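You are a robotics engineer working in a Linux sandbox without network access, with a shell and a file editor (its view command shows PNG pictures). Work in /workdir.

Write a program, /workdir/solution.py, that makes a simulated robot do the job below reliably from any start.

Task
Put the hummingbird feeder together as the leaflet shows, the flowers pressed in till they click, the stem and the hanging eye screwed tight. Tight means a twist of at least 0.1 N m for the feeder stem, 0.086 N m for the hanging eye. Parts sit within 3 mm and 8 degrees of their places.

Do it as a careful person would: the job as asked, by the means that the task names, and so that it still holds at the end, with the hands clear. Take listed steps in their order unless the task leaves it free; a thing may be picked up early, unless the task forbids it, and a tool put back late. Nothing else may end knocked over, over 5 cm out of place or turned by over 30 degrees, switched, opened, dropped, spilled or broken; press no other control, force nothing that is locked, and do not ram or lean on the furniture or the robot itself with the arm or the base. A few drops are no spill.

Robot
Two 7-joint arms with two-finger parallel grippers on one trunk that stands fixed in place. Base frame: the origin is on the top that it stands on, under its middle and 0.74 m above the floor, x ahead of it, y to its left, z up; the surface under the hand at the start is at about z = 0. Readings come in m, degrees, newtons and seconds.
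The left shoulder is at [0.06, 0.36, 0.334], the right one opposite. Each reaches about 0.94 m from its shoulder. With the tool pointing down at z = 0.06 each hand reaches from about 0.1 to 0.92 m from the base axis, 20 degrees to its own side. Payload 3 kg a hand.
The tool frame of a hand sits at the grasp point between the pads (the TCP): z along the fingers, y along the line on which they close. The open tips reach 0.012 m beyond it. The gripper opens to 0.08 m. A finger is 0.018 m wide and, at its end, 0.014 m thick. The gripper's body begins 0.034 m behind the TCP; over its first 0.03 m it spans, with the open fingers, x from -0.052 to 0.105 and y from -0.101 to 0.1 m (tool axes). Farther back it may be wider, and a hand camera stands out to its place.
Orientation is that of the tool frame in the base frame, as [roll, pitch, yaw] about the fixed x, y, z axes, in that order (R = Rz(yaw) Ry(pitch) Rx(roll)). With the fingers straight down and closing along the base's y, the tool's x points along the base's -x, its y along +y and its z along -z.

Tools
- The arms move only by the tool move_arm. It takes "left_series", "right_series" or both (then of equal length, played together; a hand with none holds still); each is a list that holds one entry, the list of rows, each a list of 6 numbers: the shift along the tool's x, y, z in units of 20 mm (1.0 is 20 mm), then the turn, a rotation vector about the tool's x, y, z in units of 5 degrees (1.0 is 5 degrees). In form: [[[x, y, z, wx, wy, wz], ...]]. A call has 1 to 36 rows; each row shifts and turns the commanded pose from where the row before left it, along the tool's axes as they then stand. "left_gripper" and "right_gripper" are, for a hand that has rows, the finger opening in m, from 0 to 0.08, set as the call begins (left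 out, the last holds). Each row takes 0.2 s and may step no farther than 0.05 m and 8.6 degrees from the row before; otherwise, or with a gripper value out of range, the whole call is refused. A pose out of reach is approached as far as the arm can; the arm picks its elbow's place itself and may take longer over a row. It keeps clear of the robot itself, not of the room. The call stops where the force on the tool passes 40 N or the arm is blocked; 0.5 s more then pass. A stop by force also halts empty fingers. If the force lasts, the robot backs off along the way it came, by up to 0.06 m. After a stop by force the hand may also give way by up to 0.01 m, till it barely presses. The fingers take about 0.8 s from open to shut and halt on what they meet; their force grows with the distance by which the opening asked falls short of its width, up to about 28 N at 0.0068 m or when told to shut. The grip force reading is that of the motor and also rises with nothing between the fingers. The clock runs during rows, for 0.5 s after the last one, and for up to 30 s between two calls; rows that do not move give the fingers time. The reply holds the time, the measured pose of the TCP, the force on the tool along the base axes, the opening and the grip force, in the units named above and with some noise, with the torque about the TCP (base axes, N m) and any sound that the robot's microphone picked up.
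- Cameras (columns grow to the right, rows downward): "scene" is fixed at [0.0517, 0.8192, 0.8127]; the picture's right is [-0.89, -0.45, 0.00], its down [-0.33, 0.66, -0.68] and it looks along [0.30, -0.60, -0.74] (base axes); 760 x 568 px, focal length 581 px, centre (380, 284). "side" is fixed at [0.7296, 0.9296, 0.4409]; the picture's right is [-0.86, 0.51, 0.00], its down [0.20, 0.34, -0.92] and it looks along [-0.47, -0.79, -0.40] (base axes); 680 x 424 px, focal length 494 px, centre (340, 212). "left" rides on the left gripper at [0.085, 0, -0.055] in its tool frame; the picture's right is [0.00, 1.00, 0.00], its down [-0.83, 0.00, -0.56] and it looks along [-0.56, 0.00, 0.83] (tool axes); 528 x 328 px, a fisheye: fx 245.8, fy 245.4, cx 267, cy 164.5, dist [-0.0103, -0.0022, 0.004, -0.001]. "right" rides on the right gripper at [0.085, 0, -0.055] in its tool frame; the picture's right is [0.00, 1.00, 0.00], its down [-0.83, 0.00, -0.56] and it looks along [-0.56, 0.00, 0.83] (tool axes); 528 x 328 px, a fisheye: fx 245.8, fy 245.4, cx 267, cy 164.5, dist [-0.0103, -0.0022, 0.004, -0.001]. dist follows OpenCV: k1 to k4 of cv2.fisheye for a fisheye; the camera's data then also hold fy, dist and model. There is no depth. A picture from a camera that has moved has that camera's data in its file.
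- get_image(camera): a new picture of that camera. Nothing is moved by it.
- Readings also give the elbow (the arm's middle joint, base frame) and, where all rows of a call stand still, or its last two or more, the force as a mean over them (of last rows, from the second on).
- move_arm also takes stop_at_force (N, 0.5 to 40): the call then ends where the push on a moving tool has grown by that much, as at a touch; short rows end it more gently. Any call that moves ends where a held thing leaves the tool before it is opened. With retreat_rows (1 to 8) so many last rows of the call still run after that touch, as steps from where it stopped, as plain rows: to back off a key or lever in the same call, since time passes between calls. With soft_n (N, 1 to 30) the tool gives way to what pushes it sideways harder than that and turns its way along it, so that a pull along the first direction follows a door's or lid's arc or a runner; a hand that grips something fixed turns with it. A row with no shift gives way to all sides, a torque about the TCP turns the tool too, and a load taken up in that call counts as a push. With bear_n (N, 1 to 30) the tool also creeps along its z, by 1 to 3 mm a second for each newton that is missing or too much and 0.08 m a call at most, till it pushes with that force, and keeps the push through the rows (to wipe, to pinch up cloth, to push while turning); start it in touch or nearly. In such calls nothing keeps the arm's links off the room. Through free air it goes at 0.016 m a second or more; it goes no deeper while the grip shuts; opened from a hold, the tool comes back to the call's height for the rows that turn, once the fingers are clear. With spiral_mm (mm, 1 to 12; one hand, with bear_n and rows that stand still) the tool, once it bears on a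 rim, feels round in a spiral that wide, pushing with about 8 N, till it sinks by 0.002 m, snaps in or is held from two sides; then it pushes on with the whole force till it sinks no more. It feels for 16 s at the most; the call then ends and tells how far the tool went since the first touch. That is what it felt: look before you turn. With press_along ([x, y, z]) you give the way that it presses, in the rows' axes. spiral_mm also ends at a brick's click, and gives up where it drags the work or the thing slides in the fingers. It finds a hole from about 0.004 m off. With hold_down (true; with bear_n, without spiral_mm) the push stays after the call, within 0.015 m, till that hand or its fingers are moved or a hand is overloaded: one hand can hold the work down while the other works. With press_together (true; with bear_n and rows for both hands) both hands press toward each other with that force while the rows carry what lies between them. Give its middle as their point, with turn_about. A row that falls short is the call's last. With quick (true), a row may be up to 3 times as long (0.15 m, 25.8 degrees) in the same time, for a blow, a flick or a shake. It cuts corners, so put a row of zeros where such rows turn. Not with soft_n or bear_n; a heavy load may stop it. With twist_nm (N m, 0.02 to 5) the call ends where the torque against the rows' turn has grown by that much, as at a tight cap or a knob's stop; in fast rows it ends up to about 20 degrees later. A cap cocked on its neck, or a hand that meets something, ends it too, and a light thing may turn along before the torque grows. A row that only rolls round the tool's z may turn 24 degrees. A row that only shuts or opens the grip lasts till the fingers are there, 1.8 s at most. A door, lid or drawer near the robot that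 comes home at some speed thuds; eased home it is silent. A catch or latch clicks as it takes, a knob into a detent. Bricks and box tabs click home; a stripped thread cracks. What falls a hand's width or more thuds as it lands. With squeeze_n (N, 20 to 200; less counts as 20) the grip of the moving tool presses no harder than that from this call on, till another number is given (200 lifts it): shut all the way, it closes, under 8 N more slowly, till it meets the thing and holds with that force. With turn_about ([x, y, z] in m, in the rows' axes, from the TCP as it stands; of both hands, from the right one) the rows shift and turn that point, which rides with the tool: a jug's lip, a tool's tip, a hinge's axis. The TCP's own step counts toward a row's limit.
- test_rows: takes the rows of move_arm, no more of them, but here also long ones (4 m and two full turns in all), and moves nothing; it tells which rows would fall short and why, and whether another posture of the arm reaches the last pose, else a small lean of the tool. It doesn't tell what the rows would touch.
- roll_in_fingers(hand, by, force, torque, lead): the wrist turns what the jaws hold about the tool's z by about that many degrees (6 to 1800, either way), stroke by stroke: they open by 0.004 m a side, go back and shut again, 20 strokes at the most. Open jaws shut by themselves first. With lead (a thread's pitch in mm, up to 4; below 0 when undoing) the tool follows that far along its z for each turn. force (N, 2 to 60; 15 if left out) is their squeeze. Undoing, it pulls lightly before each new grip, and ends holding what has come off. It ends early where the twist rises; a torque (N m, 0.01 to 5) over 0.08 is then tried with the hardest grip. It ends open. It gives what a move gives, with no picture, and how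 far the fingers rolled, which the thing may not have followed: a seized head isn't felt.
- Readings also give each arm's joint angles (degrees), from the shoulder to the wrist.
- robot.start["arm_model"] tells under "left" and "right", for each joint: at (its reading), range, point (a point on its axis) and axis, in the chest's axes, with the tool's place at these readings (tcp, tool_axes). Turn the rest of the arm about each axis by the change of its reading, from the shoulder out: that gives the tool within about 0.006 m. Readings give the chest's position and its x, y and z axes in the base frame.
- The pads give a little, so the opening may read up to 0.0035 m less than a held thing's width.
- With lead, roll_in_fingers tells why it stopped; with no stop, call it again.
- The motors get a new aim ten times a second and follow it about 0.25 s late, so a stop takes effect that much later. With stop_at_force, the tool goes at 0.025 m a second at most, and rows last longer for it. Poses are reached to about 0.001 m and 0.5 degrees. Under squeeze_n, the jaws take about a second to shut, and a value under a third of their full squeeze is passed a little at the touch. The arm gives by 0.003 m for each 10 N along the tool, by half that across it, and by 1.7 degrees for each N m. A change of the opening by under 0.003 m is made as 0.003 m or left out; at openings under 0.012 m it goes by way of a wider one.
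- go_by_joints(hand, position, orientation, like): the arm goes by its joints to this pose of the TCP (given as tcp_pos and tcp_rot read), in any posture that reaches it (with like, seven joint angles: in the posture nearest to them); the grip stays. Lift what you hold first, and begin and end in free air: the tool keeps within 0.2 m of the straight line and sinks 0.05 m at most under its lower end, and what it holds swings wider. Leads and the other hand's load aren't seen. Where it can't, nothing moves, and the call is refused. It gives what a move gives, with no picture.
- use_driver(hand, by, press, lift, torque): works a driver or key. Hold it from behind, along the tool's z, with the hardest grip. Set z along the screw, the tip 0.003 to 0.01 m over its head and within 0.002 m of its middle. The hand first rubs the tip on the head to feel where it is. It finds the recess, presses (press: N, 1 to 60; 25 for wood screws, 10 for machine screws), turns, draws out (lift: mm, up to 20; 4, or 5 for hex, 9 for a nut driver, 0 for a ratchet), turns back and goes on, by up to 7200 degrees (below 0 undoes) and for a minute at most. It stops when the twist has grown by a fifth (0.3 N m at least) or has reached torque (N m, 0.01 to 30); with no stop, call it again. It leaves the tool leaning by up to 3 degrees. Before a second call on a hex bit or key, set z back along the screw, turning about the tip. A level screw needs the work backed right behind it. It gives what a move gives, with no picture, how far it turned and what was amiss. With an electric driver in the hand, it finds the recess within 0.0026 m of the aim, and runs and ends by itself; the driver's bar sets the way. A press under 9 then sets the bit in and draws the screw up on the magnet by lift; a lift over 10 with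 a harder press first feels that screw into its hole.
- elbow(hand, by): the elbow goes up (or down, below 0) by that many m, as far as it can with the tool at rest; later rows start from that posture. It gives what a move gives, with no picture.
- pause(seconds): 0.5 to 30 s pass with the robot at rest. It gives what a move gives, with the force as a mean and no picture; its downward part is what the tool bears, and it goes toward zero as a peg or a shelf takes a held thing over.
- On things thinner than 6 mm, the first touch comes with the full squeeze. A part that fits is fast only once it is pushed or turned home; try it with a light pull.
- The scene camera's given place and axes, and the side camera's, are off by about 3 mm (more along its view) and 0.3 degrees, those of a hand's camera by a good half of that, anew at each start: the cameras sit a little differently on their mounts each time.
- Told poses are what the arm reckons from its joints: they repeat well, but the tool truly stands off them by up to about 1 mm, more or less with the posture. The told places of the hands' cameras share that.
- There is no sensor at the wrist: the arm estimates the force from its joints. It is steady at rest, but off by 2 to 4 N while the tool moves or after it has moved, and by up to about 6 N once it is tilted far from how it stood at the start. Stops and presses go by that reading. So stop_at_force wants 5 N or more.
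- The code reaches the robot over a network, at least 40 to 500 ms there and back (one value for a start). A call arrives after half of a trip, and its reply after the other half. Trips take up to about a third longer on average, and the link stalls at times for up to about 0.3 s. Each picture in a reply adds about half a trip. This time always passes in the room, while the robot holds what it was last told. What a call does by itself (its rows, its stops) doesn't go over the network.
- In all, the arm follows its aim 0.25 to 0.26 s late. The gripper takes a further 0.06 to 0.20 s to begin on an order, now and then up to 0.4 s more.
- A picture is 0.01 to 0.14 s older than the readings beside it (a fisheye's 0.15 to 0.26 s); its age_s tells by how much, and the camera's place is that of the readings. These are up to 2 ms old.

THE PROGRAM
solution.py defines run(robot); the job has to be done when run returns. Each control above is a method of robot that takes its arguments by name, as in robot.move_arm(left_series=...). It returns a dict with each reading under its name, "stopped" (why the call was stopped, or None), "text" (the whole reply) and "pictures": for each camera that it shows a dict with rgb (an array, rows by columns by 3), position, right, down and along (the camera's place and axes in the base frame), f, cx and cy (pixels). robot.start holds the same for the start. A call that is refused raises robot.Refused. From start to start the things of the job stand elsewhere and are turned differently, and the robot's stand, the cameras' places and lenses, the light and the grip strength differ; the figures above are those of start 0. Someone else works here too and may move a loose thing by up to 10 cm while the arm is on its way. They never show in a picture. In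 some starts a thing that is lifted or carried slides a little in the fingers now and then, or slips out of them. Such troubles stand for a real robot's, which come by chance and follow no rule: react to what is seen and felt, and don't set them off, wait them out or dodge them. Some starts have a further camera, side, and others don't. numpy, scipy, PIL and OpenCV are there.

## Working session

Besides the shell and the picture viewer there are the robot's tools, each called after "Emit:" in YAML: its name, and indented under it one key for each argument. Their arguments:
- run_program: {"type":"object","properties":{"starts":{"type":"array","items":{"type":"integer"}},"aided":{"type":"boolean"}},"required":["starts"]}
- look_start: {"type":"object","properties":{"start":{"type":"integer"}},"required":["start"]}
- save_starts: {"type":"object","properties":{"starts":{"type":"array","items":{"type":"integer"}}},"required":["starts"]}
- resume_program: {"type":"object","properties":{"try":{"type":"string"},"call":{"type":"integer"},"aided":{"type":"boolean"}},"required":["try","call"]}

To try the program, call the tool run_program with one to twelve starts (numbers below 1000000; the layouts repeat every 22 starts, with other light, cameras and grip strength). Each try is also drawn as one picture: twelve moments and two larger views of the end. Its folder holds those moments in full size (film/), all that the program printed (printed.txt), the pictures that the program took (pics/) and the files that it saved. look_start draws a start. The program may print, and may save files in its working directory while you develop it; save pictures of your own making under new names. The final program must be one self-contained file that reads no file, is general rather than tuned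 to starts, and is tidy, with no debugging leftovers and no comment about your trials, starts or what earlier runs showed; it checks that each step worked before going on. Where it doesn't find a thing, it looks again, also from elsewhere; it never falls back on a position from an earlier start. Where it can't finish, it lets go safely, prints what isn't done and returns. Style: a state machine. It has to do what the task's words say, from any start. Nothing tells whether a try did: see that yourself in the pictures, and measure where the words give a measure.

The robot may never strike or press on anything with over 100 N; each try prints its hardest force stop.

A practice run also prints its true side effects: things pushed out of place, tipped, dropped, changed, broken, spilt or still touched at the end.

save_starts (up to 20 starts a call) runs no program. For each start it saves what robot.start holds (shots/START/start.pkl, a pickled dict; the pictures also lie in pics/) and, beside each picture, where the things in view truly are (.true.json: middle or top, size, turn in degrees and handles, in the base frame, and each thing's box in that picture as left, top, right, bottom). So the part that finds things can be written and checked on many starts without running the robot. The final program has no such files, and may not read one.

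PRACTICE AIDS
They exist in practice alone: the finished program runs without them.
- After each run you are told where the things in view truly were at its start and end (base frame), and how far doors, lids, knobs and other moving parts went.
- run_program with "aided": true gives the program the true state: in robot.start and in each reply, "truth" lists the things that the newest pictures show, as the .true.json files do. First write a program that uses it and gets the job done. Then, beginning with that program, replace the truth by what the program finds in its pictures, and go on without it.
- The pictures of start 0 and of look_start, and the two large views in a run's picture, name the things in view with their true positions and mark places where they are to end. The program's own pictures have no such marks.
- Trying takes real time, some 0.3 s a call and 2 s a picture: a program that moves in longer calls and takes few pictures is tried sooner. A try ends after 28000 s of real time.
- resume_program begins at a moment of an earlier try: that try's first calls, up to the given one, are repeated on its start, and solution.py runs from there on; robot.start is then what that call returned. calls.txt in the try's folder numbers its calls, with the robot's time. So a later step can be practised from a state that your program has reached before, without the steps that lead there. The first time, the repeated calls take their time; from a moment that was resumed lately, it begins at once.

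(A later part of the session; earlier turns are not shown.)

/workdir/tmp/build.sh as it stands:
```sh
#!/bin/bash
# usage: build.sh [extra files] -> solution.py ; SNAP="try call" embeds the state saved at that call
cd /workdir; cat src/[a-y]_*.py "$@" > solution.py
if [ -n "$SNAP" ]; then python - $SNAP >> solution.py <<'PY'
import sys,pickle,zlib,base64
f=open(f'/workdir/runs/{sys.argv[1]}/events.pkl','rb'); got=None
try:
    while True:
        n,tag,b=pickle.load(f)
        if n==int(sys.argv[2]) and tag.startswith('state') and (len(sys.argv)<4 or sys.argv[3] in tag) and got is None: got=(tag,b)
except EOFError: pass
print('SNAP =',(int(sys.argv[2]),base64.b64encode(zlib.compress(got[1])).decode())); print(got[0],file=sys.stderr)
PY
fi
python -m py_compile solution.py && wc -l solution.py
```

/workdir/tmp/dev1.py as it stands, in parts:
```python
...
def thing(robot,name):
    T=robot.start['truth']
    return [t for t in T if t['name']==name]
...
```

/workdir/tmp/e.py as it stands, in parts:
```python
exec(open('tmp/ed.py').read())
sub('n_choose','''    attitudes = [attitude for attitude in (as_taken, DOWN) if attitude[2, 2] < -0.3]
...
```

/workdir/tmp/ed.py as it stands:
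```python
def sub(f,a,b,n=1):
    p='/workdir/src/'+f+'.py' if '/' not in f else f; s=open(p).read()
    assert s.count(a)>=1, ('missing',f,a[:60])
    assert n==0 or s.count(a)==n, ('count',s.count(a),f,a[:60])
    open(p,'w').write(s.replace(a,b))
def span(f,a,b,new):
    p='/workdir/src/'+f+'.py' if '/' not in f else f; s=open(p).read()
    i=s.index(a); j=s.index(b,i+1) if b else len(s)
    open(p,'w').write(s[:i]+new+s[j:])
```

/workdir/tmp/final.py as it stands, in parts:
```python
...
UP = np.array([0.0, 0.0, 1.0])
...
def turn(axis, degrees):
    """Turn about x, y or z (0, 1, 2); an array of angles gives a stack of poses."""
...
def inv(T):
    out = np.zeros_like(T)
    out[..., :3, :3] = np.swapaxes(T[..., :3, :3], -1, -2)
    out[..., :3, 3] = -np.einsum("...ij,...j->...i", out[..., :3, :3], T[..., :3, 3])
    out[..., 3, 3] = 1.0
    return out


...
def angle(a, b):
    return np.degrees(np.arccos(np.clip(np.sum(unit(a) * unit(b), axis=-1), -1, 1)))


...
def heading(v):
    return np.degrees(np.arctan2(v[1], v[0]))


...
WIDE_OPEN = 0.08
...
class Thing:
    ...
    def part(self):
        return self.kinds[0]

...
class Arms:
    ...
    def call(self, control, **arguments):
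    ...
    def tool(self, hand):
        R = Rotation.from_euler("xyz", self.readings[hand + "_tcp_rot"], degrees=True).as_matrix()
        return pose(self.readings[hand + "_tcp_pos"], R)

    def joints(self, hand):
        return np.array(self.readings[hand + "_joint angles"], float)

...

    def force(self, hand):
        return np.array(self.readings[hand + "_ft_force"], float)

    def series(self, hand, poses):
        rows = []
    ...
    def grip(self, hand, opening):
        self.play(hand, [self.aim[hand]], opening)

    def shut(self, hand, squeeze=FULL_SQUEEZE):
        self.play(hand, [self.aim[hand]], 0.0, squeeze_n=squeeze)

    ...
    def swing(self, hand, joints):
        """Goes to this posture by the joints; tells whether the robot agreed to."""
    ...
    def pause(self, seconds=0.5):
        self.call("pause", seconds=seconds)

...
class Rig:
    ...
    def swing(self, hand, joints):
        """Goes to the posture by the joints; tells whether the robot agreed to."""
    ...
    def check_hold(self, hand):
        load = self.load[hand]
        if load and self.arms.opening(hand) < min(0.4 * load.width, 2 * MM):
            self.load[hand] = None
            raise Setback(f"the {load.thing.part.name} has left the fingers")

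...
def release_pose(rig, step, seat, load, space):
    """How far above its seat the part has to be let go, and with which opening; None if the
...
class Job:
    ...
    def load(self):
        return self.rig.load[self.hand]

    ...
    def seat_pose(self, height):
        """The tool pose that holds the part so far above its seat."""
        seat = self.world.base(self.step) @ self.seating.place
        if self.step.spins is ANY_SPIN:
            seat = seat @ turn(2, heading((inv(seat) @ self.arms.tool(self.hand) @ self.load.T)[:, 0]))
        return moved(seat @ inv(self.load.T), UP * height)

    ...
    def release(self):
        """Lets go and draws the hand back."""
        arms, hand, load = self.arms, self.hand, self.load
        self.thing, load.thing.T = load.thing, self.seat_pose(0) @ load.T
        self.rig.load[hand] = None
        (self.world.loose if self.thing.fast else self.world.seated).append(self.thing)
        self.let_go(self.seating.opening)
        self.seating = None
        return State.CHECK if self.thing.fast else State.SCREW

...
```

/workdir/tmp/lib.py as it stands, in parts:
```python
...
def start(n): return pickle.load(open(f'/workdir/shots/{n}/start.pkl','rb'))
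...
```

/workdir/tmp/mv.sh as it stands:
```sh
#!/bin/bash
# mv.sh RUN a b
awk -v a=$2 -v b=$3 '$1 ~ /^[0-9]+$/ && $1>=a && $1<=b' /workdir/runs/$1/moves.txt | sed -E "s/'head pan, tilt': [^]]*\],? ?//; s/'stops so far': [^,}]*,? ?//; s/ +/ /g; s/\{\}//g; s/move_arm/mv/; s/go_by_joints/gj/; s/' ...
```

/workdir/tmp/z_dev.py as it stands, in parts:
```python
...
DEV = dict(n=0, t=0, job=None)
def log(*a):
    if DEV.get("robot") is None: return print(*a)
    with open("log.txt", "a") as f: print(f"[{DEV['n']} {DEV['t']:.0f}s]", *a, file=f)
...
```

```bash
cd /workdir && sed -n '514p;2768p' tmp/final.py; grep -n "\.force(" src/*.py; cat src/n_choose.py
```

```text
        met = (np.sum(centres ** 2, axis=1) - balls[:, 3] ** 2)[:, None] < t * (2 * dots - t * lengths)
            seat = seat @ turn(2, heading((inv(seat) @ self.arms.tool(self.hand) @ self.load.T)[:, 0]))


# --------------------------------------------------------------------------------------------
# Choosing grips, seats and meeting places
# --------------------------------------------------------------------------------------------

STANDOFF = 0.07
HOVER = 0.04
WITHDRAW = 0.045
PINCH_LEANS = [(0, 0), (-22, 0), (22, 0), (-40, 0), (40, 0), (-55, 0),
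               *product((0, -25, -48), (-14, 14))]
MEETING_POINTS = [(0.44, 0.0, 0.33), (0.5, 0.0, 0.39)]


class Plan:
    """A hand, the posture in which it starts, its opening, and what else a move needs."""

    def __init__(self, hand, reach, cost, opening, **more):
        self.hand, self.reach, self.cost, self.opening = hand, reach, cost, opening
        self.__dict__.update(more)


def shoulder(hand):
    return sided(hand, pose(SHOULDER))[:2, 3]


def openings(width):
    """The openings with which to come at something this wide, and their costs."""
    return [(round(min(width + 2 * slack * MM, WIDE_OPEN), 4), cost)
            for slack, cost in ((8, 0.0), (4.5, 0.15), (2.5, 0.45))]


def way_in(T):
    return np.array([T @ shift(z=-back) for back in (0, 0.012, 0.03)])


def own_gap(part, poses, opening):
    return shape_gap(carried(poses, hand_skin(round(opening, 4))), [(part.shape, np.eye(4))]).min()


@lru_cache(maxsize=None)
def is_sound(part, grip):
    """Whether the fingers get to this grip and shut without meeting the part elsewhere."""
    return (own_gap(part, way_in(grip.T), openings(grip.width)[-1][0]) > 0
            and own_gap(part, grip.T, grip.width + 1.2 * MM) > 0)


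def pinches(thing):
    """Grips from all sides above that catch whatever of the part comes between the pads."""
    shape, found = thing.part.shape, []
    cloud = apply(thing.T, shape.cloud)
    cores = thinned(np.array([shape.middle] + [solid.middle for solid in shape.solids]), 0.012)
    for core, yaw, (pitch, roll) in product(cores, range(0, 360, 15), PINCH_LEANS):
        T = pose(apply(thing.T, core)) @ turn(2, yaw) @ turn(1, pitch) @ turn(0, roll) @ DOWN
        tips = apply(T, [(x, y, 0.012) for x in (-0.009, 0.009) for y in (-0.032, 0.032)])
        T = T @ shift(z=min(0, (tips[:, 2].min() - cloud[:, 2].min() - 2 * MM) / -T[2, 2]))
        local = apply(inv(T), cloud)
        local = local[(np.abs(local[:, 0]) < 9.5 * MM) & (local[:, 2] < 12 * MM)]
        if len(local) < 30:
            continue
        low, high = local[:, 1].min(), local[:, 1].max()
        a, b = (local[np.abs(local[:, 1] - y) < 0.5 * MM].mean(axis=0) for y in (low, high))
        skew, spare = angle(b - a, (0, 1, 0)), min(10 * MM - max(a[2], b[2]), 3 * MM)
        if skew < 35 and spare > 0 and high - low < 0.06:
            found.append(Grip(inv(thing.T) @ T @ shift(y=(low + high) / 2), round(high - low, 3),
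                              0.02 * skew + 30 * max(abs(a[0]), abs(b[0])), False, spare))
    return found


def as_takeable(space, thing, grip):
    """The grip as it can be taken where the thing lies, as (added cost, grip, opening), or None."""
    last, narrowest = grip.backed(grip.spare), openings(grip.width)[-1][0]
    if space.hand_gap([thing.T @ last.T], narrowest)[0] < 0 or not is_sound(thing.part, grip):
        return None
    variants = [(grip.backed(by), opening, cost) for opening, cost in openings(grip.width)
                for by in np.linspace(0, grip.spare, 4)]
    for variant, opening, cost in sorted(variants, key=lambda v: v[0].cost + v[2]):
        gap = space.hand_gap(way_in(thing.T @ variant.T), opening).min()
        if gap > 1.0 * MM:
            return variant.cost - grip.cost + cost + 80 * max(0.004 - gap, 0), variant, opening
    return None


def ranked_grips(rig, thing, candidates):
    """The grips from above as (cost, cost of the best posture, hand, grip), the handiest first.
    Those like one that has failed come last."""
    found = []
    for grip in candidates:
        T = thing.T @ grip.T
        if T[2, 2] > -0.3 or apply(T, PALM.corners)[:, 2].min() < 0 or shoulder_gap(T) < 0:
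            continue
        for hand in HANDS:
            cost = grip.cost + 0.3 * (angle(T[:3, 2], -UP) / 45) ** 2 + 2 * rig.failures(hand, T)
            found.append((cost, posture_cost(postures(hand, T, step=10)).min(initial=np.inf), hand,
                          grip))
    return sorted((option for option in found if option[1] < np.inf),
                  key=lambda option: option[0] + 2 * option[1])


def lifted(T, rise=0.07):
    return moved(T, UP * rise)


def way_up(thing, T, rise):
    """The tool poses that lift the thing: first just off the table, and aslant if it lies so close
    to a shoulder that it would catch on the arm."""
    outward = min((thing.centre[:2] - shoulder(hand) for hand in HANDS), key=np.linalg.norm)
    lack = max(4 * MM - sleeve_gap(apply(thing.T, thing.part.shape.cloud)), 0)
    clear = moved(T, np.append(lack * unit(outward), 0))
    return [lifted(clear, 8 * MM + lack), lifted(clear, rise)]


def ways_onward(rig, thing):
    """What can be done with the thing once it is taken, the best first: (the planner for that,
    a function that gives the grips, how many grips are enough to compare)."""
    every = thing.part.grips
    fitting = [grip for grip in every if grip.fitting]
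    laying = [(plan_laying, lambda: every + pinches(thing) if thing.small else every, 4)]
    if rig.world.stuck and thing.part is not STEMS:
        return laying
    ways = [(plan_sweep, lambda: fitting[::4], 1) if rig.world.stuck
            else (plan_seat, lambda: fitting, 6)]
    if thing.T[2, 2] < 0.5 or not thing.small or rig.layings:
        ways.append((plan_meeting, lambda: every, 2))
    return ways + laying


def plan_fetch(rig, step, thing):
    """The best way to take the thing: to seat it at once, or else to hand it over, or else to
    lay it down in the open; the stem may serve as a rake. The plan's onward tells which."""
    spaces = {hand: rig.own_space(hand, [thing]) for hand in HANDS}
    on_feeder = np.linalg.norm((thing.centre - rig.world.basin[:3, 3])[:2]) < 0.02
    best, rise = None, max(0.07, on_feeder * (step.depth + 0.02))
    for number, (onward, candidates, enough) in enumerate(ways_onward(rig, thing)):
        tried = 0
        for cost, posture, hand, grip in ranked_grips(rig, thing, candidates()):
            cost += 3 * number + 2 * len(rig.layings) * (onward is plan_laying)
            if tried > (enough if best and best.cost < 6 + 3 * number else 30) or (
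                    best and cost + 2 * posture + 0.8 > best.cost):
                break
            room = as_takeable(spaces[hand], thing, grip)
            if room is None:
                continue
            cost, grip, opening = cost + room[0], *room[1:]
            T = thing.T @ grip.T
            reach = rig.reach(spaces[hand], T @ shift(z=-STANDOFF), [T, *way_up(thing, T, rise)])
            if reach is None or (best and cost + reach.cost + 0.5 > best.cost):
                continue
            tried += 1
            then = onward(rig, step, hand, Load(thing, inv(grip.T), grip.width))
            if then and (best is None or cost + reach.cost + then.cost < best.cost):
                best = Plan(hand, reach, cost + reach.cost + then.cost, opening, grip=grip,
                            onward=onward, rise=rise)
        if best and best.cost < 6 + 3 * number:
            break
    return best


def release_pose(rig, step, seat, load, space):
    """How far above its seat the part has to be let go, and with which opening; None if the
    hand finds no room there."""
    for slide in np.arange(0, step.part.slide + MM, 3 * MM):
        T = moved(seat @ inv(load.T), UP * slide)
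        for opening, cost in openings(load.width)[1:]:
            gap = space.hand_gap(way_in(T), opening).min()
            if gap > 0.3 * MM and space.hand_gap([T], round(load.width, 4))[0] > 0.3 * MM:
                return slide, opening, cost + 25 * slide + 40 * max(0.004 - gap, 0)
    return None


def plan_seat(rig, step, hand, load):
    """The best free place and spin at which this hand can seat its load."""
    world, space = rig.world, rig.own_space(hand, [load.thing])
    base = world.base(step)
    places = [place @ spin for place in world.free_places(step) for spin in step.spins]
    natural = turn(2, heading(base[:2, 3] - shoulder(hand))) @ DOWN
    from_watcher = unit(base[:2, 3] - shoulder(OTHER[hand]))
    places.sort(key=lambda place: gap_between(base @ place @ inv(load.T), natural)[1])
    best, tried = None, 0
    for place in places[::max(1, len(places) // 24)]:
        release = release_pose(rig, step, base @ place, load, space)
        if release is None:
            continue
        slide, opening, cost = release
        T = base @ place @ inv(load.T)
        end, failures = moved(T, UP * slide), rig.failures(hand, T)
        cost += 1.5 * max(T[:2, 2] @ from_watcher - 0.2, 0) + failures
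        reach = rig.reach(space, moved(T, UP * (step.depth + HOVER)),
                          [end, end @ shift(z=-WITHDRAW)], load.width, load.body())
        if reach:
            tried += not failures
            if best is None or cost + reach.cost < best.cost:
                best = Plan(hand, reach, cost + reach.cost, opening, place=place, slide=slide)
            if tried > 3:
                break
    return best


def second_grips(load):
    """The fitting grips that another hand can take on a held part, as (cost, grip, opening)."""
    part, found = load.thing.part, []
    first = inv(load.T)
    loose = round(load.width + 9 * MM, 4)
    holder = hand_shapes(first, load.width) + [
        body for T in way_in(first) for body in hand_shapes(T, loose)]
    for grip in sorted(part.grips, key=lambda grip: grip.cost):
        if grip.fitting and angle(grip.T[:3, 2], first[:3, 2]) > 60 and grip.cost < 0.2:
            grip, opening = grip.backed(1 * MM), openings(grip.width)[1][0]
            gap = shape_gap(carried(way_in(grip.T), hand_skin(opening)), holder).min()
            if gap > 1.0 * MM and shape_gap(carried(grip.T, PALM_BALLS), holder) > -0.01:
                found.append((grip.cost + 100 * max(0.004 - gap, 0), grip, opening))
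    return sorted(found, key=lambda option: option[0])


def plan_meeting(rig, step, giver, load):
    """Where both hands meet, and how the other one takes the part so that it can seat it."""
    taker, best, tried = OTHER[giver], None, 0
    spaces = {hand: rig.own_space(hand, [load.thing]) for hand in HANDS}
    onward = plan_laying if rig.world.stuck else plan_seat
    across = np.array([0.0, 1.0 if giver == "right" else -1.0, 0.0])
    for cost, grip, opening in second_grips(load)[:12]:
        seat = onward(rig, step, taker, Load(load.thing, inv(grip.T), grip.width))
        if seat is None:
            continue
        first, second = inv(load.T)[:3, 2], grip.T[:3, 2]
        pair = frame(grip.T[:3, 3], first - second, first + second + 1e-3 * grip.T[:3, 0])
        for point, swing in product(MEETING_POINTS, range(0, 360, 45)):
            if abs(wrap(swing - 45)) > 45 and angle(first, second) < 140:
                continue
            part_pose = frame(point, across, turn(1, -swing)[:3, :3] @ -UP) @ inv(pair)
            give, take = part_pose @ inv(load.T), part_pose @ grip.T
            giving = rig.reach(spaces[giver], give, [give @ shift(z=-STANDOFF)], load.width,
                               load.body(), least=0.015)
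            if giving is None or (best and cost + seat.cost + giving.cost > best.cost):
                continue
            space = rig.space(taker, [load.thing], giving.joints, load.width)
            taking = rig.reach(space, take @ shift(z=-STANDOFF), [take], opening)
            total = taking and cost + seat.cost + giving.cost + taking.cost
            if taking and (best is None or total < best.cost):
                best = Plan(taker, taking, total, opening, grip=grip, giving=giving)
        tried += 1
        if best and tried > 1:
            break
    return best


def elbow_room(space, xy, radius):
    """How much room is left at these places round a thing of that radius, and a hand above it."""
    rooms = [shape_gap(np.column_stack([xy, np.tile((z, needed), (len(xy), 1))])[:, None],
                       FIXTURES + space.obstacles) for z, needed in ((0.01, radius), (0.12, 0.06))]
    return np.minimum(*rooms)


def plan_laying(rig, step, hand, load):
    """A new place in the open where this hand can lay its load down, and where the other hand
    gets to it too. A large part is laid as it lay before, if that can be done."""
    world, space, shape = rig.world, rig.own_space(hand, [load.thing]), load.thing.part.shape
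    xy = np.mgrid[0.2:0.56:0.03, world.ends[0] + 0.12:world.ends[1] - 0.12:0.03].reshape(2, -1).T
    room = elbow_room(space, xy, shape.radius)
    own, other = (np.linalg.norm(xy - shoulder(h), axis=1) for h in (hand, OTHER[hand]))
    costs = (-30 * room + 4 * np.abs(own - 0.45) + np.linalg.norm(xy - load.thing.centre[:2], axis=1)
             + 8 * np.maximum(other - 0.66, 0) * (not world.stuck)
             + sum(np.linalg.norm(xy - place, axis=1) < 0.05 for place in rig.layings))
    as_taken, opening = load.thing.T @ inv(load.T), openings(load.width)[1][0]
    places = [*np.argsort(costs + 20 * (room < 5 * MM))[:12], *np.argsort(costs)[:60]]
    options = product(places, [T for T in (as_taken, DOWN) if T[2, 2] < -0.3], (0, 90, -90, 180))
    if not load.thing.small:
        options = sorted(options, key=lambda option: option[1] is DOWN)
    for index, attitude, spin in options:
        T = turn(2, heading(xy[index] - shoulder(hand)) + spin - heading(-attitude[:, 0])) @ attitude
        T = moved(T, np.append(xy[index] - apply(T @ load.T, shape.middle)[:2], 0))
        lowest = min(apply(T @ load.T, shape.corners)[:, 2].min(),
                     apply(T, hand_skin(opening)[:, :3])[:, 2].min() - 2 * MM)
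        T = moved(T, UP * (1.5 * MM - lowest))
        part = as_balls(apply(T @ load.T, shape.cloud), 4 * MM)
        if min(shape_gap(part, FIXTURES + space.obstacles),
               space.hand_gap(way_in(T), opening).min()) > 0:
            reach = rig.reach(space, lifted(T), [T, T @ shift(z=-WITHDRAW)], load.width, load.body())
            if reach and reach.cost < 3:
                return Plan(hand, reach, reach.cost, opening, T=T)
    return None


def pushes(space, thing):
    """The straight pushes that take the thing to where there is more room for a hand, and leave
    room behind it, the best first, as (the room gained, the direction, the length)."""
    lengths, radius = np.arange(0, 0.131, 0.01), 0.8 * thing.part.shape.radius
    found = []
    for direction in range(0, 360, 15):
        way = turn(2, direction)[:2, 0]
        if sleeve_gap(thing.centre[:2] - np.outer(lengths[:5], way)) < 5 * MM:
            continue
        xy = thing.centre[:2] + np.outer(lengths, way)
        room = elbow_room(space, xy, radius)
        free = np.logical_and.accumulate(room > min(room[0], 0) - 2 * MM)
        ease = np.minimum.reduce([room + 0.025, xy[:, 0] - 0.06, *(
            np.linalg.norm(xy - shoulder(hand), axis=1) - 0.14 for hand in HANDS)])
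        gains = (ease - ease[0] - 0.05 * lengths) * free
        found.append((gains.max(), direction, lengths[np.argmax(gains)]))
    return sorted((push for push in found if push[0] > 0.01), reverse=True)


def plan_sweep(rig, step, hand, load):
    """How the hand can push the stuck thing into the open with the nut of the stem that it holds.
    The nut's low edge aims a little inside of the thing's middle, so that the thing slides off
    outward if at all. A small thing that lies close behind it is pushed too."""
    thing, best = rig.world.stuck, None
    heap = [other for other in rig.world.loose
            if other.small and np.linalg.norm(other.centre - thing.centre) < 0.05] or [thing]
    space, bodies = rig.own_space(hand, [load.thing, *heap]), [other.body() for other in heap]
    cloud = np.concatenate([apply(T, shape.cloud) for shape, T in bodies]) - thing.centre
    rake = as_balls(thinned(STEM.cloud, 4 * MM), 0)
    outward = turn(2, heading(thing.centre[:2] - shoulder(hand)))
    for gain, direction, length in pushes(rig.own_space(hand, [load.thing, thing]), thing)[:8]:
        way, across = turn(2, direction)[:3, :2].T
        behind = -(cloud[np.abs(cloud @ across) < 0.022] @ way).min()
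        nut = (thing.centre - way * (behind + 0.02)) * (1, 1, 0)
        run_up = max(behind - 0.8 * thing.part.shape.radius, 0) + 0.008
        gain -= 0.015 * rig.failures(hand, pose(nut))
        for share, lean, side, spin in product((1, 0.5, 0), (25, 42), (0, -35, 35, -70, 70), SIDES):
            leaning, sag = outward @ turn(2, side), 13 * MM * np.sin(np.radians(lean))
            cost = 40 * (0.07 - gain) + lean / 45 * (1 + max(leaning[:3, 0] @ way, 0)) + 1 - share
            if best and cost + 0.5 > best.cost:
                continue
            aside = -share * (sag * leaning[:3, 0] + 3 * MM * outward[:3, 0]) @ across
            start = (pose(nut + aside * across + UP * (4 * MM + sag))
                     @ leaning @ turn(1, lean) @ turn(2, spin))
            end = moved(start, way * (run_up + length))
            first, last = start @ inv(load.T), end @ inv(load.T)
            swept = carried(np.array([start, *between(start, end, 0.01)]), rake)
            if (min(space.room_gap(swept).min(), space.room_gap(swept[0], bodies)) < 3 * MM
                    or sleeve_gap(swept).min() < 0
                    or space.hand_gap(between(first, last), round(load.width, 4)).min() < 5 * MM):
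                continue
            poses = [lifted(first), first, last]
            reach = rig.reach(space, moved(poses[0], 0.04 * outward[:3, 0]), poses + [lifted(last)],
                              load.width, load.body())
            if reach and (best is None or cost + reach.cost < best.cost):
                best = Plan(hand, reach, cost + reach.cost, None, poses=poses, nut=pose(nut), way=way,
                            length=length)
    return best


def cramping(xy):
    """By how much these places are too close to the robot for working all round the feeder."""
    lacks = [0.3 - np.linalg.norm(xy - shoulder(hand), axis=-1) for hand in HANDS]
    return np.maximum(np.max([*lacks, 0.22 - np.linalg.norm(xy, axis=-1)], axis=0), 0)


def plan_slide(rig):
    """How a hand can slide the basin by its post, straight to a less cramped place."""
    world, basin = rig.world, Thing((BASINS,), rig.world.basin)
    feeder = [BASIN, *world.seated]
    outline = apply(basin.T, thinned(np.concatenate(
        [BASIN.cloud, *(apply(place, PERCH.cloud) for place in STEPS[0].places)]), 0.01))
    lengths = np.arange(0, 0.121, 0.01)
    ways = turn(2, np.arange(0, 360, 10))[:, None, :3, 0] * lengths[:, None]
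    room = shape_gap(as_balls(outline, 0) + np.insert(ways, 3, 0, axis=-1)[:, :, None],
                     FIXTURES + world.obstacles(feeder))
    free = np.logical_and.accumulate(room > min(room[0, 0], 0.02) - 2 * MM, axis=1)
    lacks = cramping(basin.T[:2, 3] + ways[..., :2])
    gains = (lacks[0, 0] - lacks - 0.4 * lengths) * free
    if gains.max() < 0.01:
        return None
    way, plans = ways.reshape(-1, 3)[np.argmax(gains)], []
    spaces = {hand: rig.own_space(hand, feeder) for hand in HANDS}
    for cost, _, hand, grip in ranked_grips(rig, basin, BASINS.grips)[:16]:
        T, opening = basin.T @ grip.T, openings(grip.width)[0][0]
        ends = [T, moved(T, way), moved(T, way) @ shift(z=-WITHDRAW)]
        reach = spaces[hand].hand_gap(between(*ends[:2]), opening).min() > 3 * MM and rig.reach(
            spaces[hand], T @ shift(z=-STANDOFF), ends)
        if reach:
            plans.append(Plan(hand, reach, cost + reach.cost, opening, grip=grip, way=way))
    return min(plans, key=lambda plan: plan.cost, default=None)


def plan_turning(rig, thing, candidates):
    """The best way to get hold of a part on its thread, with room to turn it some way."""
    spaces = {hand: rig.own_space(hand, [thing]) for hand in HANDS}
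    best, tried = None, 0
    for cost, _, hand, grip in ranked_grips(rig, thing, candidates):
        room = as_takeable(spaces[hand], thing, grip)
        T = thing.T @ grip.T
        way = [T, wound(T, thing.T[:3, 3], 70)]
        reach = room and spaces[hand].hand_gap(between(*way), room[2]).min() > 0 and rig.reach(
            spaces[hand], T @ shift(z=-STANDOFF), way)
        if reach:
            tried += 1
            cost += room[0] + reach.cost + 0.5 * rig.is_parked(hand)
            if best is None or cost < best.cost:
                best = Plan(hand, reach, cost, room[2], grip=grip)
            if tried > 7:
                break
    return best
```

```bash
cd /workdir && python - <<'E'
exec(open('tmp/ed.py').read())
sub('k_arms','''    def force(self, hand):
        return np.array(self.readings[hand + "_ft_force"], float)

''','')
sub('n_choose','def release_pose(rig, step, seat, load, space):','def release_pose(step, seat, load, space):')
sub('n_choose','release_pose(rig, step, base @ place, load, space)','release_pose(step, base @ place, load, space)')
sub('p_job','''        arms, hand, load = self.arms, self.hand, self.load
        self.thing, load.thing.T = load.thing, self.seat_pose(0) @ load.T
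        self.rig.load[hand] = None
''','''        load = self.load
        self.thing, load.thing.T = load.thing, self.seat_pose(0) @ load.T
        self.rig.load[self.hand] = None
''')
sub('p_job','''            seat = seat @ turn(2, heading((inv(seat) @ self.arms.tool(self.hand) @ self.load.T)[:, 0]))
''','''            held = self.arms.tool(self.hand) @ self.load.T
            seat = seat @ turn(2, heading((inv(seat) @ held)[:, 0]))
''')
E
grep -n -B3 -A3 "met = (np.sum" src/d_vision.py; grep -H "has left the fingers" runs/0{3[2-9],4*}_start*/log.txt | sed 's/runs.//;s/.log.txt//;s/SETBACK//;s/has left the fingers//' | cut -c1-100
```

```text
64-        rays, centres = points - self.eye, balls[:, :3] - self.eye
65-        lengths, dots = np.sum(rays ** 2, axis=1), centres @ rays.T
66-        t = np.clip(dots / lengths, 0, 1)
67:        met = (np.sum(centres ** 2, axis=1) - balls[:, 3] ** 2)[:, None] < t * (2 * dots - t * lengths)
68-        free = ~met[len(blockers):].any(axis=0)
69-        for (shape, T), near in zip(blockers, met):
70-            near = near & free
033_start114:[743 1099s] ALIGN  the hanging eye  
033_start131:[154 221s] FETCH  the perch  
033_start131:[961 1374s] HAND_OVER  the hanging eye  
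035_start220:[307 444s] SURVEY  the feeder cover  
035_start220:[618 889s] FETCH  the feeder stem  
035_start220:[777 1138s] PUT_DOWN  the feeder stem  
035_start220:[1172 1668s] HAND_OVER  the hanging eye  
035_start231:[645 905s] FETCH  the feeder stem  
036_start313:[764 1057s] ALIGN  the ant moat  
036_start318:[100 182s] FETCH  the perch  
040_start341:[910 1276s] FETCH  the hanging eye  
040_start342:[200 312s] PUT_DOWN  the perch  
040_start342:[1003 1450s] FETCH  the hanging eye  
043_start352:[319 453s] PUT_DOWN  the feeder cover  
043_start352:[1010 1431s] ALIGN  the ant moat  
043_start362:[221 394s] ALIGN  the perch  
043_start362:[676 1186s] FETCH  the feeder stem  
043_start364:[325 599s] FETCH  the feeder stem  
043_start364:[456 877s] PUT_DOWN  the feeder stem  
043_start365:[388 543s] PUT_DOWN  the feeding flower  
043_start365:[547 794s] HAND_OVER  the feeding flower  
043_start365:[696 1015s] FETCH  the feeder stem  
043_start374:[281 400s] PUT_DOWN  the feeder cover  
043_start374:[980 1442s] HAND_OVER  the hanging eye  
043_start374:[1023 1512s] PUT_DOWN  the hanging eye  
044_start385:[121 182s] FETCH  the perch  
044_start390:[413 686s] INSERT  the feeding flower  
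045_start374:[753 1110s] ALIGN  the rain guard  
```

```bash
cd /workdir && cat src/i_world.py
```

```text
# --------------------------------------------------------------------------------------------
# What is known about the table
# --------------------------------------------------------------------------------------------

SMALL_PARTS = {"red": ((PERCHES,), 30 * MM), "brass": ((FLOWERS, EYES), 21 * MM),
               "green": ((BEADS, MOATS), 34 * MM)}
LUMP = Shape("dark", [lathe([(30, -12), (30, 28)], 10)], spacing=20)
UNSEEN = Shape("dark", [box((130, 800), (-1000, 1000), (0, 160)), Solid(
    [(x, y, z) for y in (-1000, 1000) for x, z in ((520, 0), (640, 270), (800, 270), (800, 0))])],
    spacing=300)
NEXT_TABLE = Shape("dark", [box((-300, 900), (0, 600), (0, 250))], spacing=300)


class Thing:
    """A part at a pose, or, unless posed, just a patch of colour that may be one of some kinds.
    A part on a thread is not fast till it is tight; it has so many degrees yet to turn."""

    def __init__(self, kinds, T, posed=True):
        self.kinds, self.T, self.posed = kinds, T, posed
        self.fast, self.to_turn = True, 0.0

    @property
    def part(self):
        return self.kinds[0]

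    @property
    def centre(self):
        return apply(self.T, self.part.shape.middle) if self.posed else self.T[:3, 3]

    @property
    def small(self):
        return self.part not in (COVERS, GUARDS, STEMS)

    def body(self):
        return self.part.shape if self.posed else LUMP, self.T


class World:
    """The poses of the leaflet, the block and the basin, the loose parts and the seated ones, and
    the loose part that is stuck where no hand can take it, while room is being made for it."""

    def __init__(self):
        self.leaflet = self.block = self.basin = None
        self.ends = None
        self.loose, self.seated = [], []
        self.stuck = None

    @property
    def wall(self):
        return 0.76 if self.leaflet is None else self.leaflet[0, 3] + LEAFLET_DEPTH * MM + 0.01

    def count(self, part):
        return sum(thing.part is part and thing.fast for thing in self.seated)

    def steps_left(self):
        return [step for step in STEPS if self.count(step.part) < len(step.places)]

    def wanted(self, kinds):
        return tuple(part for part in kinds if any(step.part is part for step in self.steps_left()))

    def base(self, step):
        """The pose of what the part of this step goes on."""
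        return next(T for shape, T in self.feeder() if shape is step.base)

    def feeder(self):
        return [(BASIN, self.basin)] + [thing.body() for thing in self.seated]

    def free_places(self, step):
        taken = [thing.T[:3, 3] for thing in self.seated if thing.part is step.part]
        return [place for place in step.places if all(
            np.linalg.norm(apply(self.base(step), place[:3, 3]) - p) > 0.02 for p in taken)]

    def seat(self, thing, step):
        """Counts the loose thing as seated if it lies in one of the step's free places."""
        for place, spin in product(self.free_places(step), step.spins):
            seat = self.base(step) @ place @ spin
            off = inv(seat) @ thing.T
            if step.spins is ANY_SPIN:
                seat = seat @ turn(2, heading(off[:, 0]))
            apart = apply(thing.T, step.part.shape.middle) - apply(seat, step.part.shape.middle)
            if np.linalg.norm(apart) < 3 * MM and gap_between(seat, thing.T)[1] < 8:
                thing.T = seat
                self.loose.remove(thing)
                self.seated.append(thing)
                return True
        return False

    def known(self, without=()):
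        """The (shape, pose) of everything whose pose is known."""
        fixed = [(LEAFLET, self.leaflet), (BLOCK, self.block), (BASIN, self.basin)]
        return [(shape, T) for shape, T in fixed if T is not None and shape not in without] + [
            thing.body() for thing in self.seated + self.loose
            if thing.posed and thing not in without]

    def obstacles(self, without=()):
        found = self.known(without) + [thing.body() for thing in self.loose
                                       if not thing.posed and thing not in without]
        if self.ends is None:
            return found + [(UNSEEN, np.eye(4))]
        return found + [(NEXT_TABLE, shift(y=self.ends[0] - 0.7)),
                        (NEXT_TABLE, shift(y=self.ends[1] + 0.1))]

    def ground(self, xy):
        """The height of what a loose part lies on at these places."""
        points = np.concatenate([xy, np.full(np.shape(xy)[:-1] + (1,), 0.01)], axis=-1)
        z = np.zeros(points.shape[:-1])
        if self.block is not None:
            z[BLOCK.distance(apply(inv(self.block), points)) < 0] = BLOCK_TOP * MM
        if self.count(COVERS):
            z[np.linalg.norm(xy - self.basin[:2, 3], axis=-1) < 0.076] = (
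                BASIN_RIM + COVER_PLATE) * MM
        return z

    def move_feeder(self, D, point):
        """Moves the basin and all that is seated on it as D moves that point of the feeder; it
        stays level and on the table."""
        former = self.basin
        self.basin = moved(wound(former, point, -heading(D[:, 0])), apply(D, point) - point)
        self.basin[2, 3] = np.clip(self.basin[2, 3], -MM, MM)
        for thing in self.seated:
            thing.T = self.basin @ inv(former) @ thing.T

    def chart(self, views, colour=None, without=(), **region):
        """A chart of the robot's own table, without the leaflet and the known things of a colour."""
        hidden = [(shape, T) for shape, T in self.known(without)
                  if shape.colour == colour or shape is LEAFLET]
        chart = Chart(views, hidden, **region)
        chart.valid = (chart.xy[..., 1] > self.ends[0]) & (chart.xy[..., 1] < self.ends[1])
        for shape, T in hidden:
            if shape in (LEAFLET, BLOCK, COVER):
                chart.valid &= ~chart.covered(shape, T, T[2, 3] + 2 * MM, 8 * MM)
        return chart

    def survey(self, views):
        """Finds everything anew in views of the whole table."""
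        used = [thing.part for thing in self.seated]
        self.loose, self.leaflet, self.block = [], None, None
        self.ends = table_ends(Chart(views))
        chart = self.chart(views)
        self.leaflet, self.block = (fit.T if fit else None
                                    for fit in (find_leaflet(chart), find_block(chart)))
        chart = self.chart(views)
        self.locate_feeder(chart)
        if all(thing.fast for thing in self.seated):
            for thing in self.lost_perches(views):
                self.seated.remove(thing)
        if COVERS not in used:
            self.add(COVERS, find_cover(chart))
        if GUARDS not in used:
            self.add(GUARDS, find_guard(self.chart(views, "red"), self.known()))
        if STEMS not in used:
            chart = self.chart(views, "brass")
            self.add(STEMS, find_standing_stem(chart, self.ground, self.known())
                     or find_lying_stem(chart, self.ground, self.known()))
        self.restock(views)

    def add(self, part, fit):
        if fit:
            self.loose.append(Thing((part,), fit.T))

    def locate_feeder(self, chart):
        T = find_covered_basin(chart) if self.count(COVERS) else find_basin(chart)
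        if T is None:
            raise Setback("the basin is not to be seen")
        if self.basin is None:
            self.basin = frame(T[:3, 3], UP, T[:3, 1])
        self.move_feeder(self.feeder_motion(T), self.basin[:3, 3])
        if self.count(COVERS):
            self.follow_feeder(chart.views)

    def feeder_motion(self, T):
        """How the basin has moved if it is seen at this pose. It looks the same after a quarter
        turn, and is likelier to have been taken along clockwise than the other way."""
        likely = self.basin @ turn(2, -20)
        return min(T @ QUARTERS, key=lambda T: gap_between(T, likely)[1]) @ inv(self.basin)

    def follow_feeder(self, views):
        """Corrects the pose of the feeder by its cover and perches; tells by how many degrees it
        has turned clockwise."""
        blockers = [body for body in self.known() if body[0] not in (BASIN, COVER, PERCH)]
        for spins in ((0, 6, 12), range(0, 90, 6)):
            fit = best_fit(COVER_AND_PERCHES, [self.basin @ turn(2, -a) for a in spins], views,
                           blockers)
            if fit.support > 0.55:
                break
        if fit.support < 0.3:
            raise Setback("the feeder cannot be made out")
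        D = self.feeder_motion(fit.T)
        self.move_feeder(D, apply(self.basin, COVER_AND_PERCHES.middle))
        return -heading(D[:, 0])

    def lost_perches(self, views):
        """The seated perches that these views do not show in their sockets."""
        return [thing for thing in self.seated if thing.part is PERCHES and best_fit(
            PERCH, [thing.T], views, self.known([thing]), (2, 2, 1, 2, 2, 3)).support < 0.4]

    def restock(self, views, middle=None, radius=0.13):
        """Lists the patches of colour that no known thing explains, all over the table or round
        a point, and strikes off the small things that are plainly gone."""
        region = {} if middle is None else dict(low=middle[:2] - radius - 0.04,
                                                high=middle[:2] + radius + 0.04)

        def within(point):
            return middle is None or np.linalg.norm((point - middle)[:2]) < radius

        for thing in self.loose:
            thing.kinds = self.wanted(thing.kinds) or thing.kinds
        for colour, (kinds, size) in SMALL_PARTS.items():
            kinds = self.wanted(kinds)
            if not kinds:
                continue
            small = [thing for thing in self.loose if thing.part in kinds and within(thing.centre)]
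            chart = self.chart(views, colour, small, **region)
            z = self.ground(chart.xy) + 0.012
            image = chart.map(colour, z, 3)
            for thing in small:
                if chart.area(image, thing.centre, 0.7 * size) < 25 and all(
                        view.seen(thing.centre[None], self.known([thing]))[0] for view in views):
                    self.loose.remove(thing)
            listed = [thing for thing in self.loose if thing.part in kinds]
            for spot in filter(within, chart.spots(image, z, size)):
                if all(np.linalg.norm((thing.centre - spot)[:2]) > size for thing in listed):
                    self.loose.append(Thing(kinds, pose(spot), posed=False))
                    continue
                thing = min(listed, key=lambda thing: np.linalg.norm((thing.centre - spot)[:2]))
                if not thing.posed:
                    thing.T = pose(spot)

    def identify(self, thing, views):
        """Finds out what the thing is and how it lies; tells whether the views show that. Unless
        they show it well, it may still be of its other kinds."""
        blockers = self.known([thing])
        ground = float(self.ground(thing.centre[:2]))
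        fits = [find_pose(part, thing.centre, views, blockers, ground, [thing.T][:thing.posed])
                for part in thing.kinds]
        fit, part = max(zip(fits, thing.kinds), key=lambda pair: pair[0].score * pair[0].support)
        if fit.support < (0.4 if fit.purities.mean() > 0.3 else 0.7):
            return False
        sure = fit.support > 0.6 and fit.purities.mean() > 0.5
        thing.kinds = (part, *(other for other in thing.kinds if other is not part and not sure))
        thing.T, thing.posed = self.rested(part, fit.T), True
        self.loose = [other for other in self.loose if other.posed or thing.small
                      or shape_gap(as_balls([other.centre], 0), [thing.body()]) > 0.01]
        return True

    def rested(self, part, T):
        """The pose, made level and set on the ground if it is nearly so."""
        about = pose(part.shape.middle)
        if part is BEADS and T[2, 2] < 0:
            T = T @ about @ FLIP @ inv(about)
        if angle(T[:3, 2], UP * np.sign(T[2, 2])) < {PERCHES: 0, STEMS: 0, BEADS: 15}.get(part, 5):
            T = frame(apply(T, part.shape.middle), UP * np.sign(T[2, 2]), T[:3, 1]) @ inv(about)
        corners = apply(T, part.shape.corners)
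        lowest = corners[np.argmin(corners[:, 2])]
        drop = lowest[2] - self.ground(lowest[:2])
        return moved(T, -UP * drop) if abs(drop) < 3 * MM else T
```

```bash
cd /workdir && python - <<'E'
exec(open('tmp/ed.py').read())
sub('d_vision','''        met = (np.sum(centres ** 2, axis=1) - balls[:, 3] ** 2)[:, None] < t * (2 * dots - t * lengths)
''','''        clearances = np.sum(centres ** 2, axis=1) - balls[:, 3] ** 2
        met = clearances[:, None] < t * (2 * dots - t * lengths)
''')
E
for a in "043_start362 671 676" "043_start364 320 325" "043_start365 691 696" "035_start220 613 618" "035_start231 640 645"; do echo == $a; tmp/mv.sh $a 200 | grep -v pause; done
```

```text
== 043_start362 671 676
672 mv right {right_gripper: 0.0218} [229.1 180.2 156.3] F [ 0.8 -0.8 -1.1] M [0.08 0.15 0.04] gap 21.6 0.2 
673 mv right {stop_at_force: 10} [228.8 180.3 126.4] F [ 1.4 -0.1 0.7] M [0.05 0.03 0.14] gap 21.6 0.1 
674 mv right {squeeze_n: 20, right_gripper: 0.0} [228.8 180.2 126.5] F [1.5 0.2 0.6] M [0.02 0.05 0.14] gap 6.0 23.2 
675 mv right  [229.5 180.2 134.2] F [ 2.2 -1.2 -1.7] M [ 0.04 0.12 -0.13] gap 6.0 23.4 
676 mv right {squeeze_n: 200} [229.6 180.2 196.6] F [ 1.2 -0.4 -0.8] M [ 0.1 0.12 -0.17] gap 0.0 18.5 stopped in row 3 (right hand): the held thing left the tool; the comma {stopped in row 3 (right ha
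== 043_start364 320 325
321 mv right {right_gripper: 0.0218} [ 560.7 -669.5 156.5] F [0.8 1.7 0.8] M [-0.3 0.16 0.01] gap 22.1 0.1 
322 mv right {stop_at_force: 10} [ 560.8 -669.5 125.7] F [ 1. -0.2 1.6] M [-0.12 0.04 0.01] gap 22.1 0.0 
323 mv right {squeeze_n: 20, right_gripper: 0.0} [ 560.8 -669.5 125.8] F [ 1. -0.3 1.6] M [-0.11 0.04 0.01] gap 5.9 21.0 
324 mv right  [ 560.3 -669.3 133.7] F [ 1.3 -0.8 -1.7] M [-0.07 0.08 -0.01] gap 5.9 20.7 
325 mv right {squeeze_n: 200} [ 559.6 -669. 196.1] F [-0.1 -0.4 -0.9] M [-0.17 -0.06 -0.22] gap 0.0 32.9 stopped in row 3 (right hand): the held thing left the tool; the comma {stopped in row 3 (right
== 043_start365 691 696
692 mv left {left_gripper: 0.0218} [ 431.9 -240.6 161.8] F [-0.2 -0.8 1.2] M [ 0.07 -0.01 0.14] gap 21.4 0.0 
693 mv left {stop_at_force: 10} [ 431.6 -240.6 132. ] F [ 0.6 -1.1 1.3] M [-0.03 0.16 -0.04] gap 21.4 0.1 
694 mv left {squeeze_n: 20, left_gripper: 0.0} [ 431.6 -240.6 132.1] F [ 0.6 -1. 1.1] M [-0.03 0.19 -0.04] gap 5.9 18.0 
695 mv left  [ 431.4 -240.3 139.6] F [ 0.2 -1.2 -1.2] M [0.09 0.2 0.12] gap 5.9 18.0 
696 mv left {squeeze_n: 200} [ 431.9 -240.2 202.5] F [-0.1 -0.6 0.8] M [-0.16 0.02 0.02] gap 0.0 23.2 stopped in row 3 (left hand): the held thing left the tool; the comman {stopped in row 3 (left han
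== 035_start220 613 618
615 mv right {right_gripper: 0.0218} [ 560. -310.6 156.2] F [0.3 0. 0.6] M [ 0.13 -0.11 0.05] gap 21.2 0.1 {the hardest at 40 N}
616 mv right {stop_at_force: 10} [ 559.9 -310.4 125.8] F [ 0.4 -0.9 0.3] M [0.25 0.04 0.02] gap 21.2 0.2 {the hardest at 40 N}
617 mv right {squeeze_n: 200, right_gripper: 0.0} [ 559.9 -311.4 125.8] F [ 0.8 -0.4 0.2] M [ 0.18 0.08 -0.04] gap 6.1 43.4 {the hardest at 40 N}
618 mv right  [ 559.9 -310.8 195.9] F [ 0.5 -0.3 -1.3] M [0. 0.11 0.02] gap 0.0 30.5 stopped in row 3 (right hand): the held thing left the tool; the comma {the hardest at 40 N, stopped in row 3 (righ
== 035_start231 640 645
642 mv right {right_gripper: 0.0218} [ 407.8 -467.9 162.9] F [-1. -0.1 1.9] M [ 0.14 -0.15 0.06] gap 22.0 0.1 {the hardest at 40 N}
643 mv right {stop_at_force: 10} [ 407.9 -468.2 132.9] F [-1.1 -0.1 -0.7] M [ 0.08 -0.09 0.16] gap 22.0 0.0 {the hardest at 40 N}
644 mv right {squeeze_n: 200, right_gripper: 0.0} [ 407.9 -468.2 133. ] F [-1. -0.1 -0.6] M [ 0.07 -0.08 0.16] gap 6.0 41.9 {the hardest at 40 N}
645 mv right  [ 408.4 -467.8 202.4] F [-0.5 -1.4 1.4] M [ 0.23 -0.23 0.03] gap 0.0 32.8 stopped in row 3 (right hand): the held thing left the tool; the comma {the hardest at 40 N, stopped in row 3 (r
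```

```bash
cd /workdir && cat > tmp/x_drop.py <<'E'


# ---- dev: let parts fall on the way, to test the recovery
_ODDS = {"feeder cover": 0.9, "rain guard": 0.9, "ant moat": 0.5, "bead": 0.4, "feeder stem": 0.3, "hanging eye": 0.2, "perch": 0.08, "feeding flower": 0.08}
_swing = Rig.swing
def _swing2(self, hand, joints):
    load = self.load[hand]
    if load and DEV.get("robot") is not None:
        rng = DEV.setdefault("rng", np.random.default_rng(int(abs(DEV["robot"].start["pictures"]["scene"]["position"][0]) * 1e6)))
        name, done = load.thing.part.name, DEV.setdefault("dropped", [])
        if not hasattr(load, "doomed"):
            load.doomed = name not in done and rng.random() < _ODDS[name]
        if load.doomed and rng.random() < 0.75:
            now = self.arms.joints(hand)
            if self.arms.swing(hand, now + rng.uniform(0.15, 1.0) * (np.asarray(joints) - now)):
                done.append(name); T = self.arms.tool(hand) @ load.T
                log("DROP", name, T[:3, 3].round(3), "tilt %.0f" % angle(T[:3, 2], UP))
                self.arms.grip(hand, WIDE_OPEN); self.arms.pause(1.0); self.arms.shut(hand)
                if DEV["robot"].start.get("truth"):
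                    keep_ = self.arms.reply, self.arms.resting
                    self.arms.call('get_image', camera='scene'); self.arms.reply, self.arms.resting = keep_
                    log("LANDED", [(t['centre'], t['tilt']) for t in DEV['truth'] if t['name'] == name])
                self.check_hold(hand)
    return _swing(self, hand, joints)
Rig.swing = _swing2
E
tmp/build.sh tmp/z_dev.py tmp/x_drop.py && python -c "import solution"
```

```text
3237 solution.py
```

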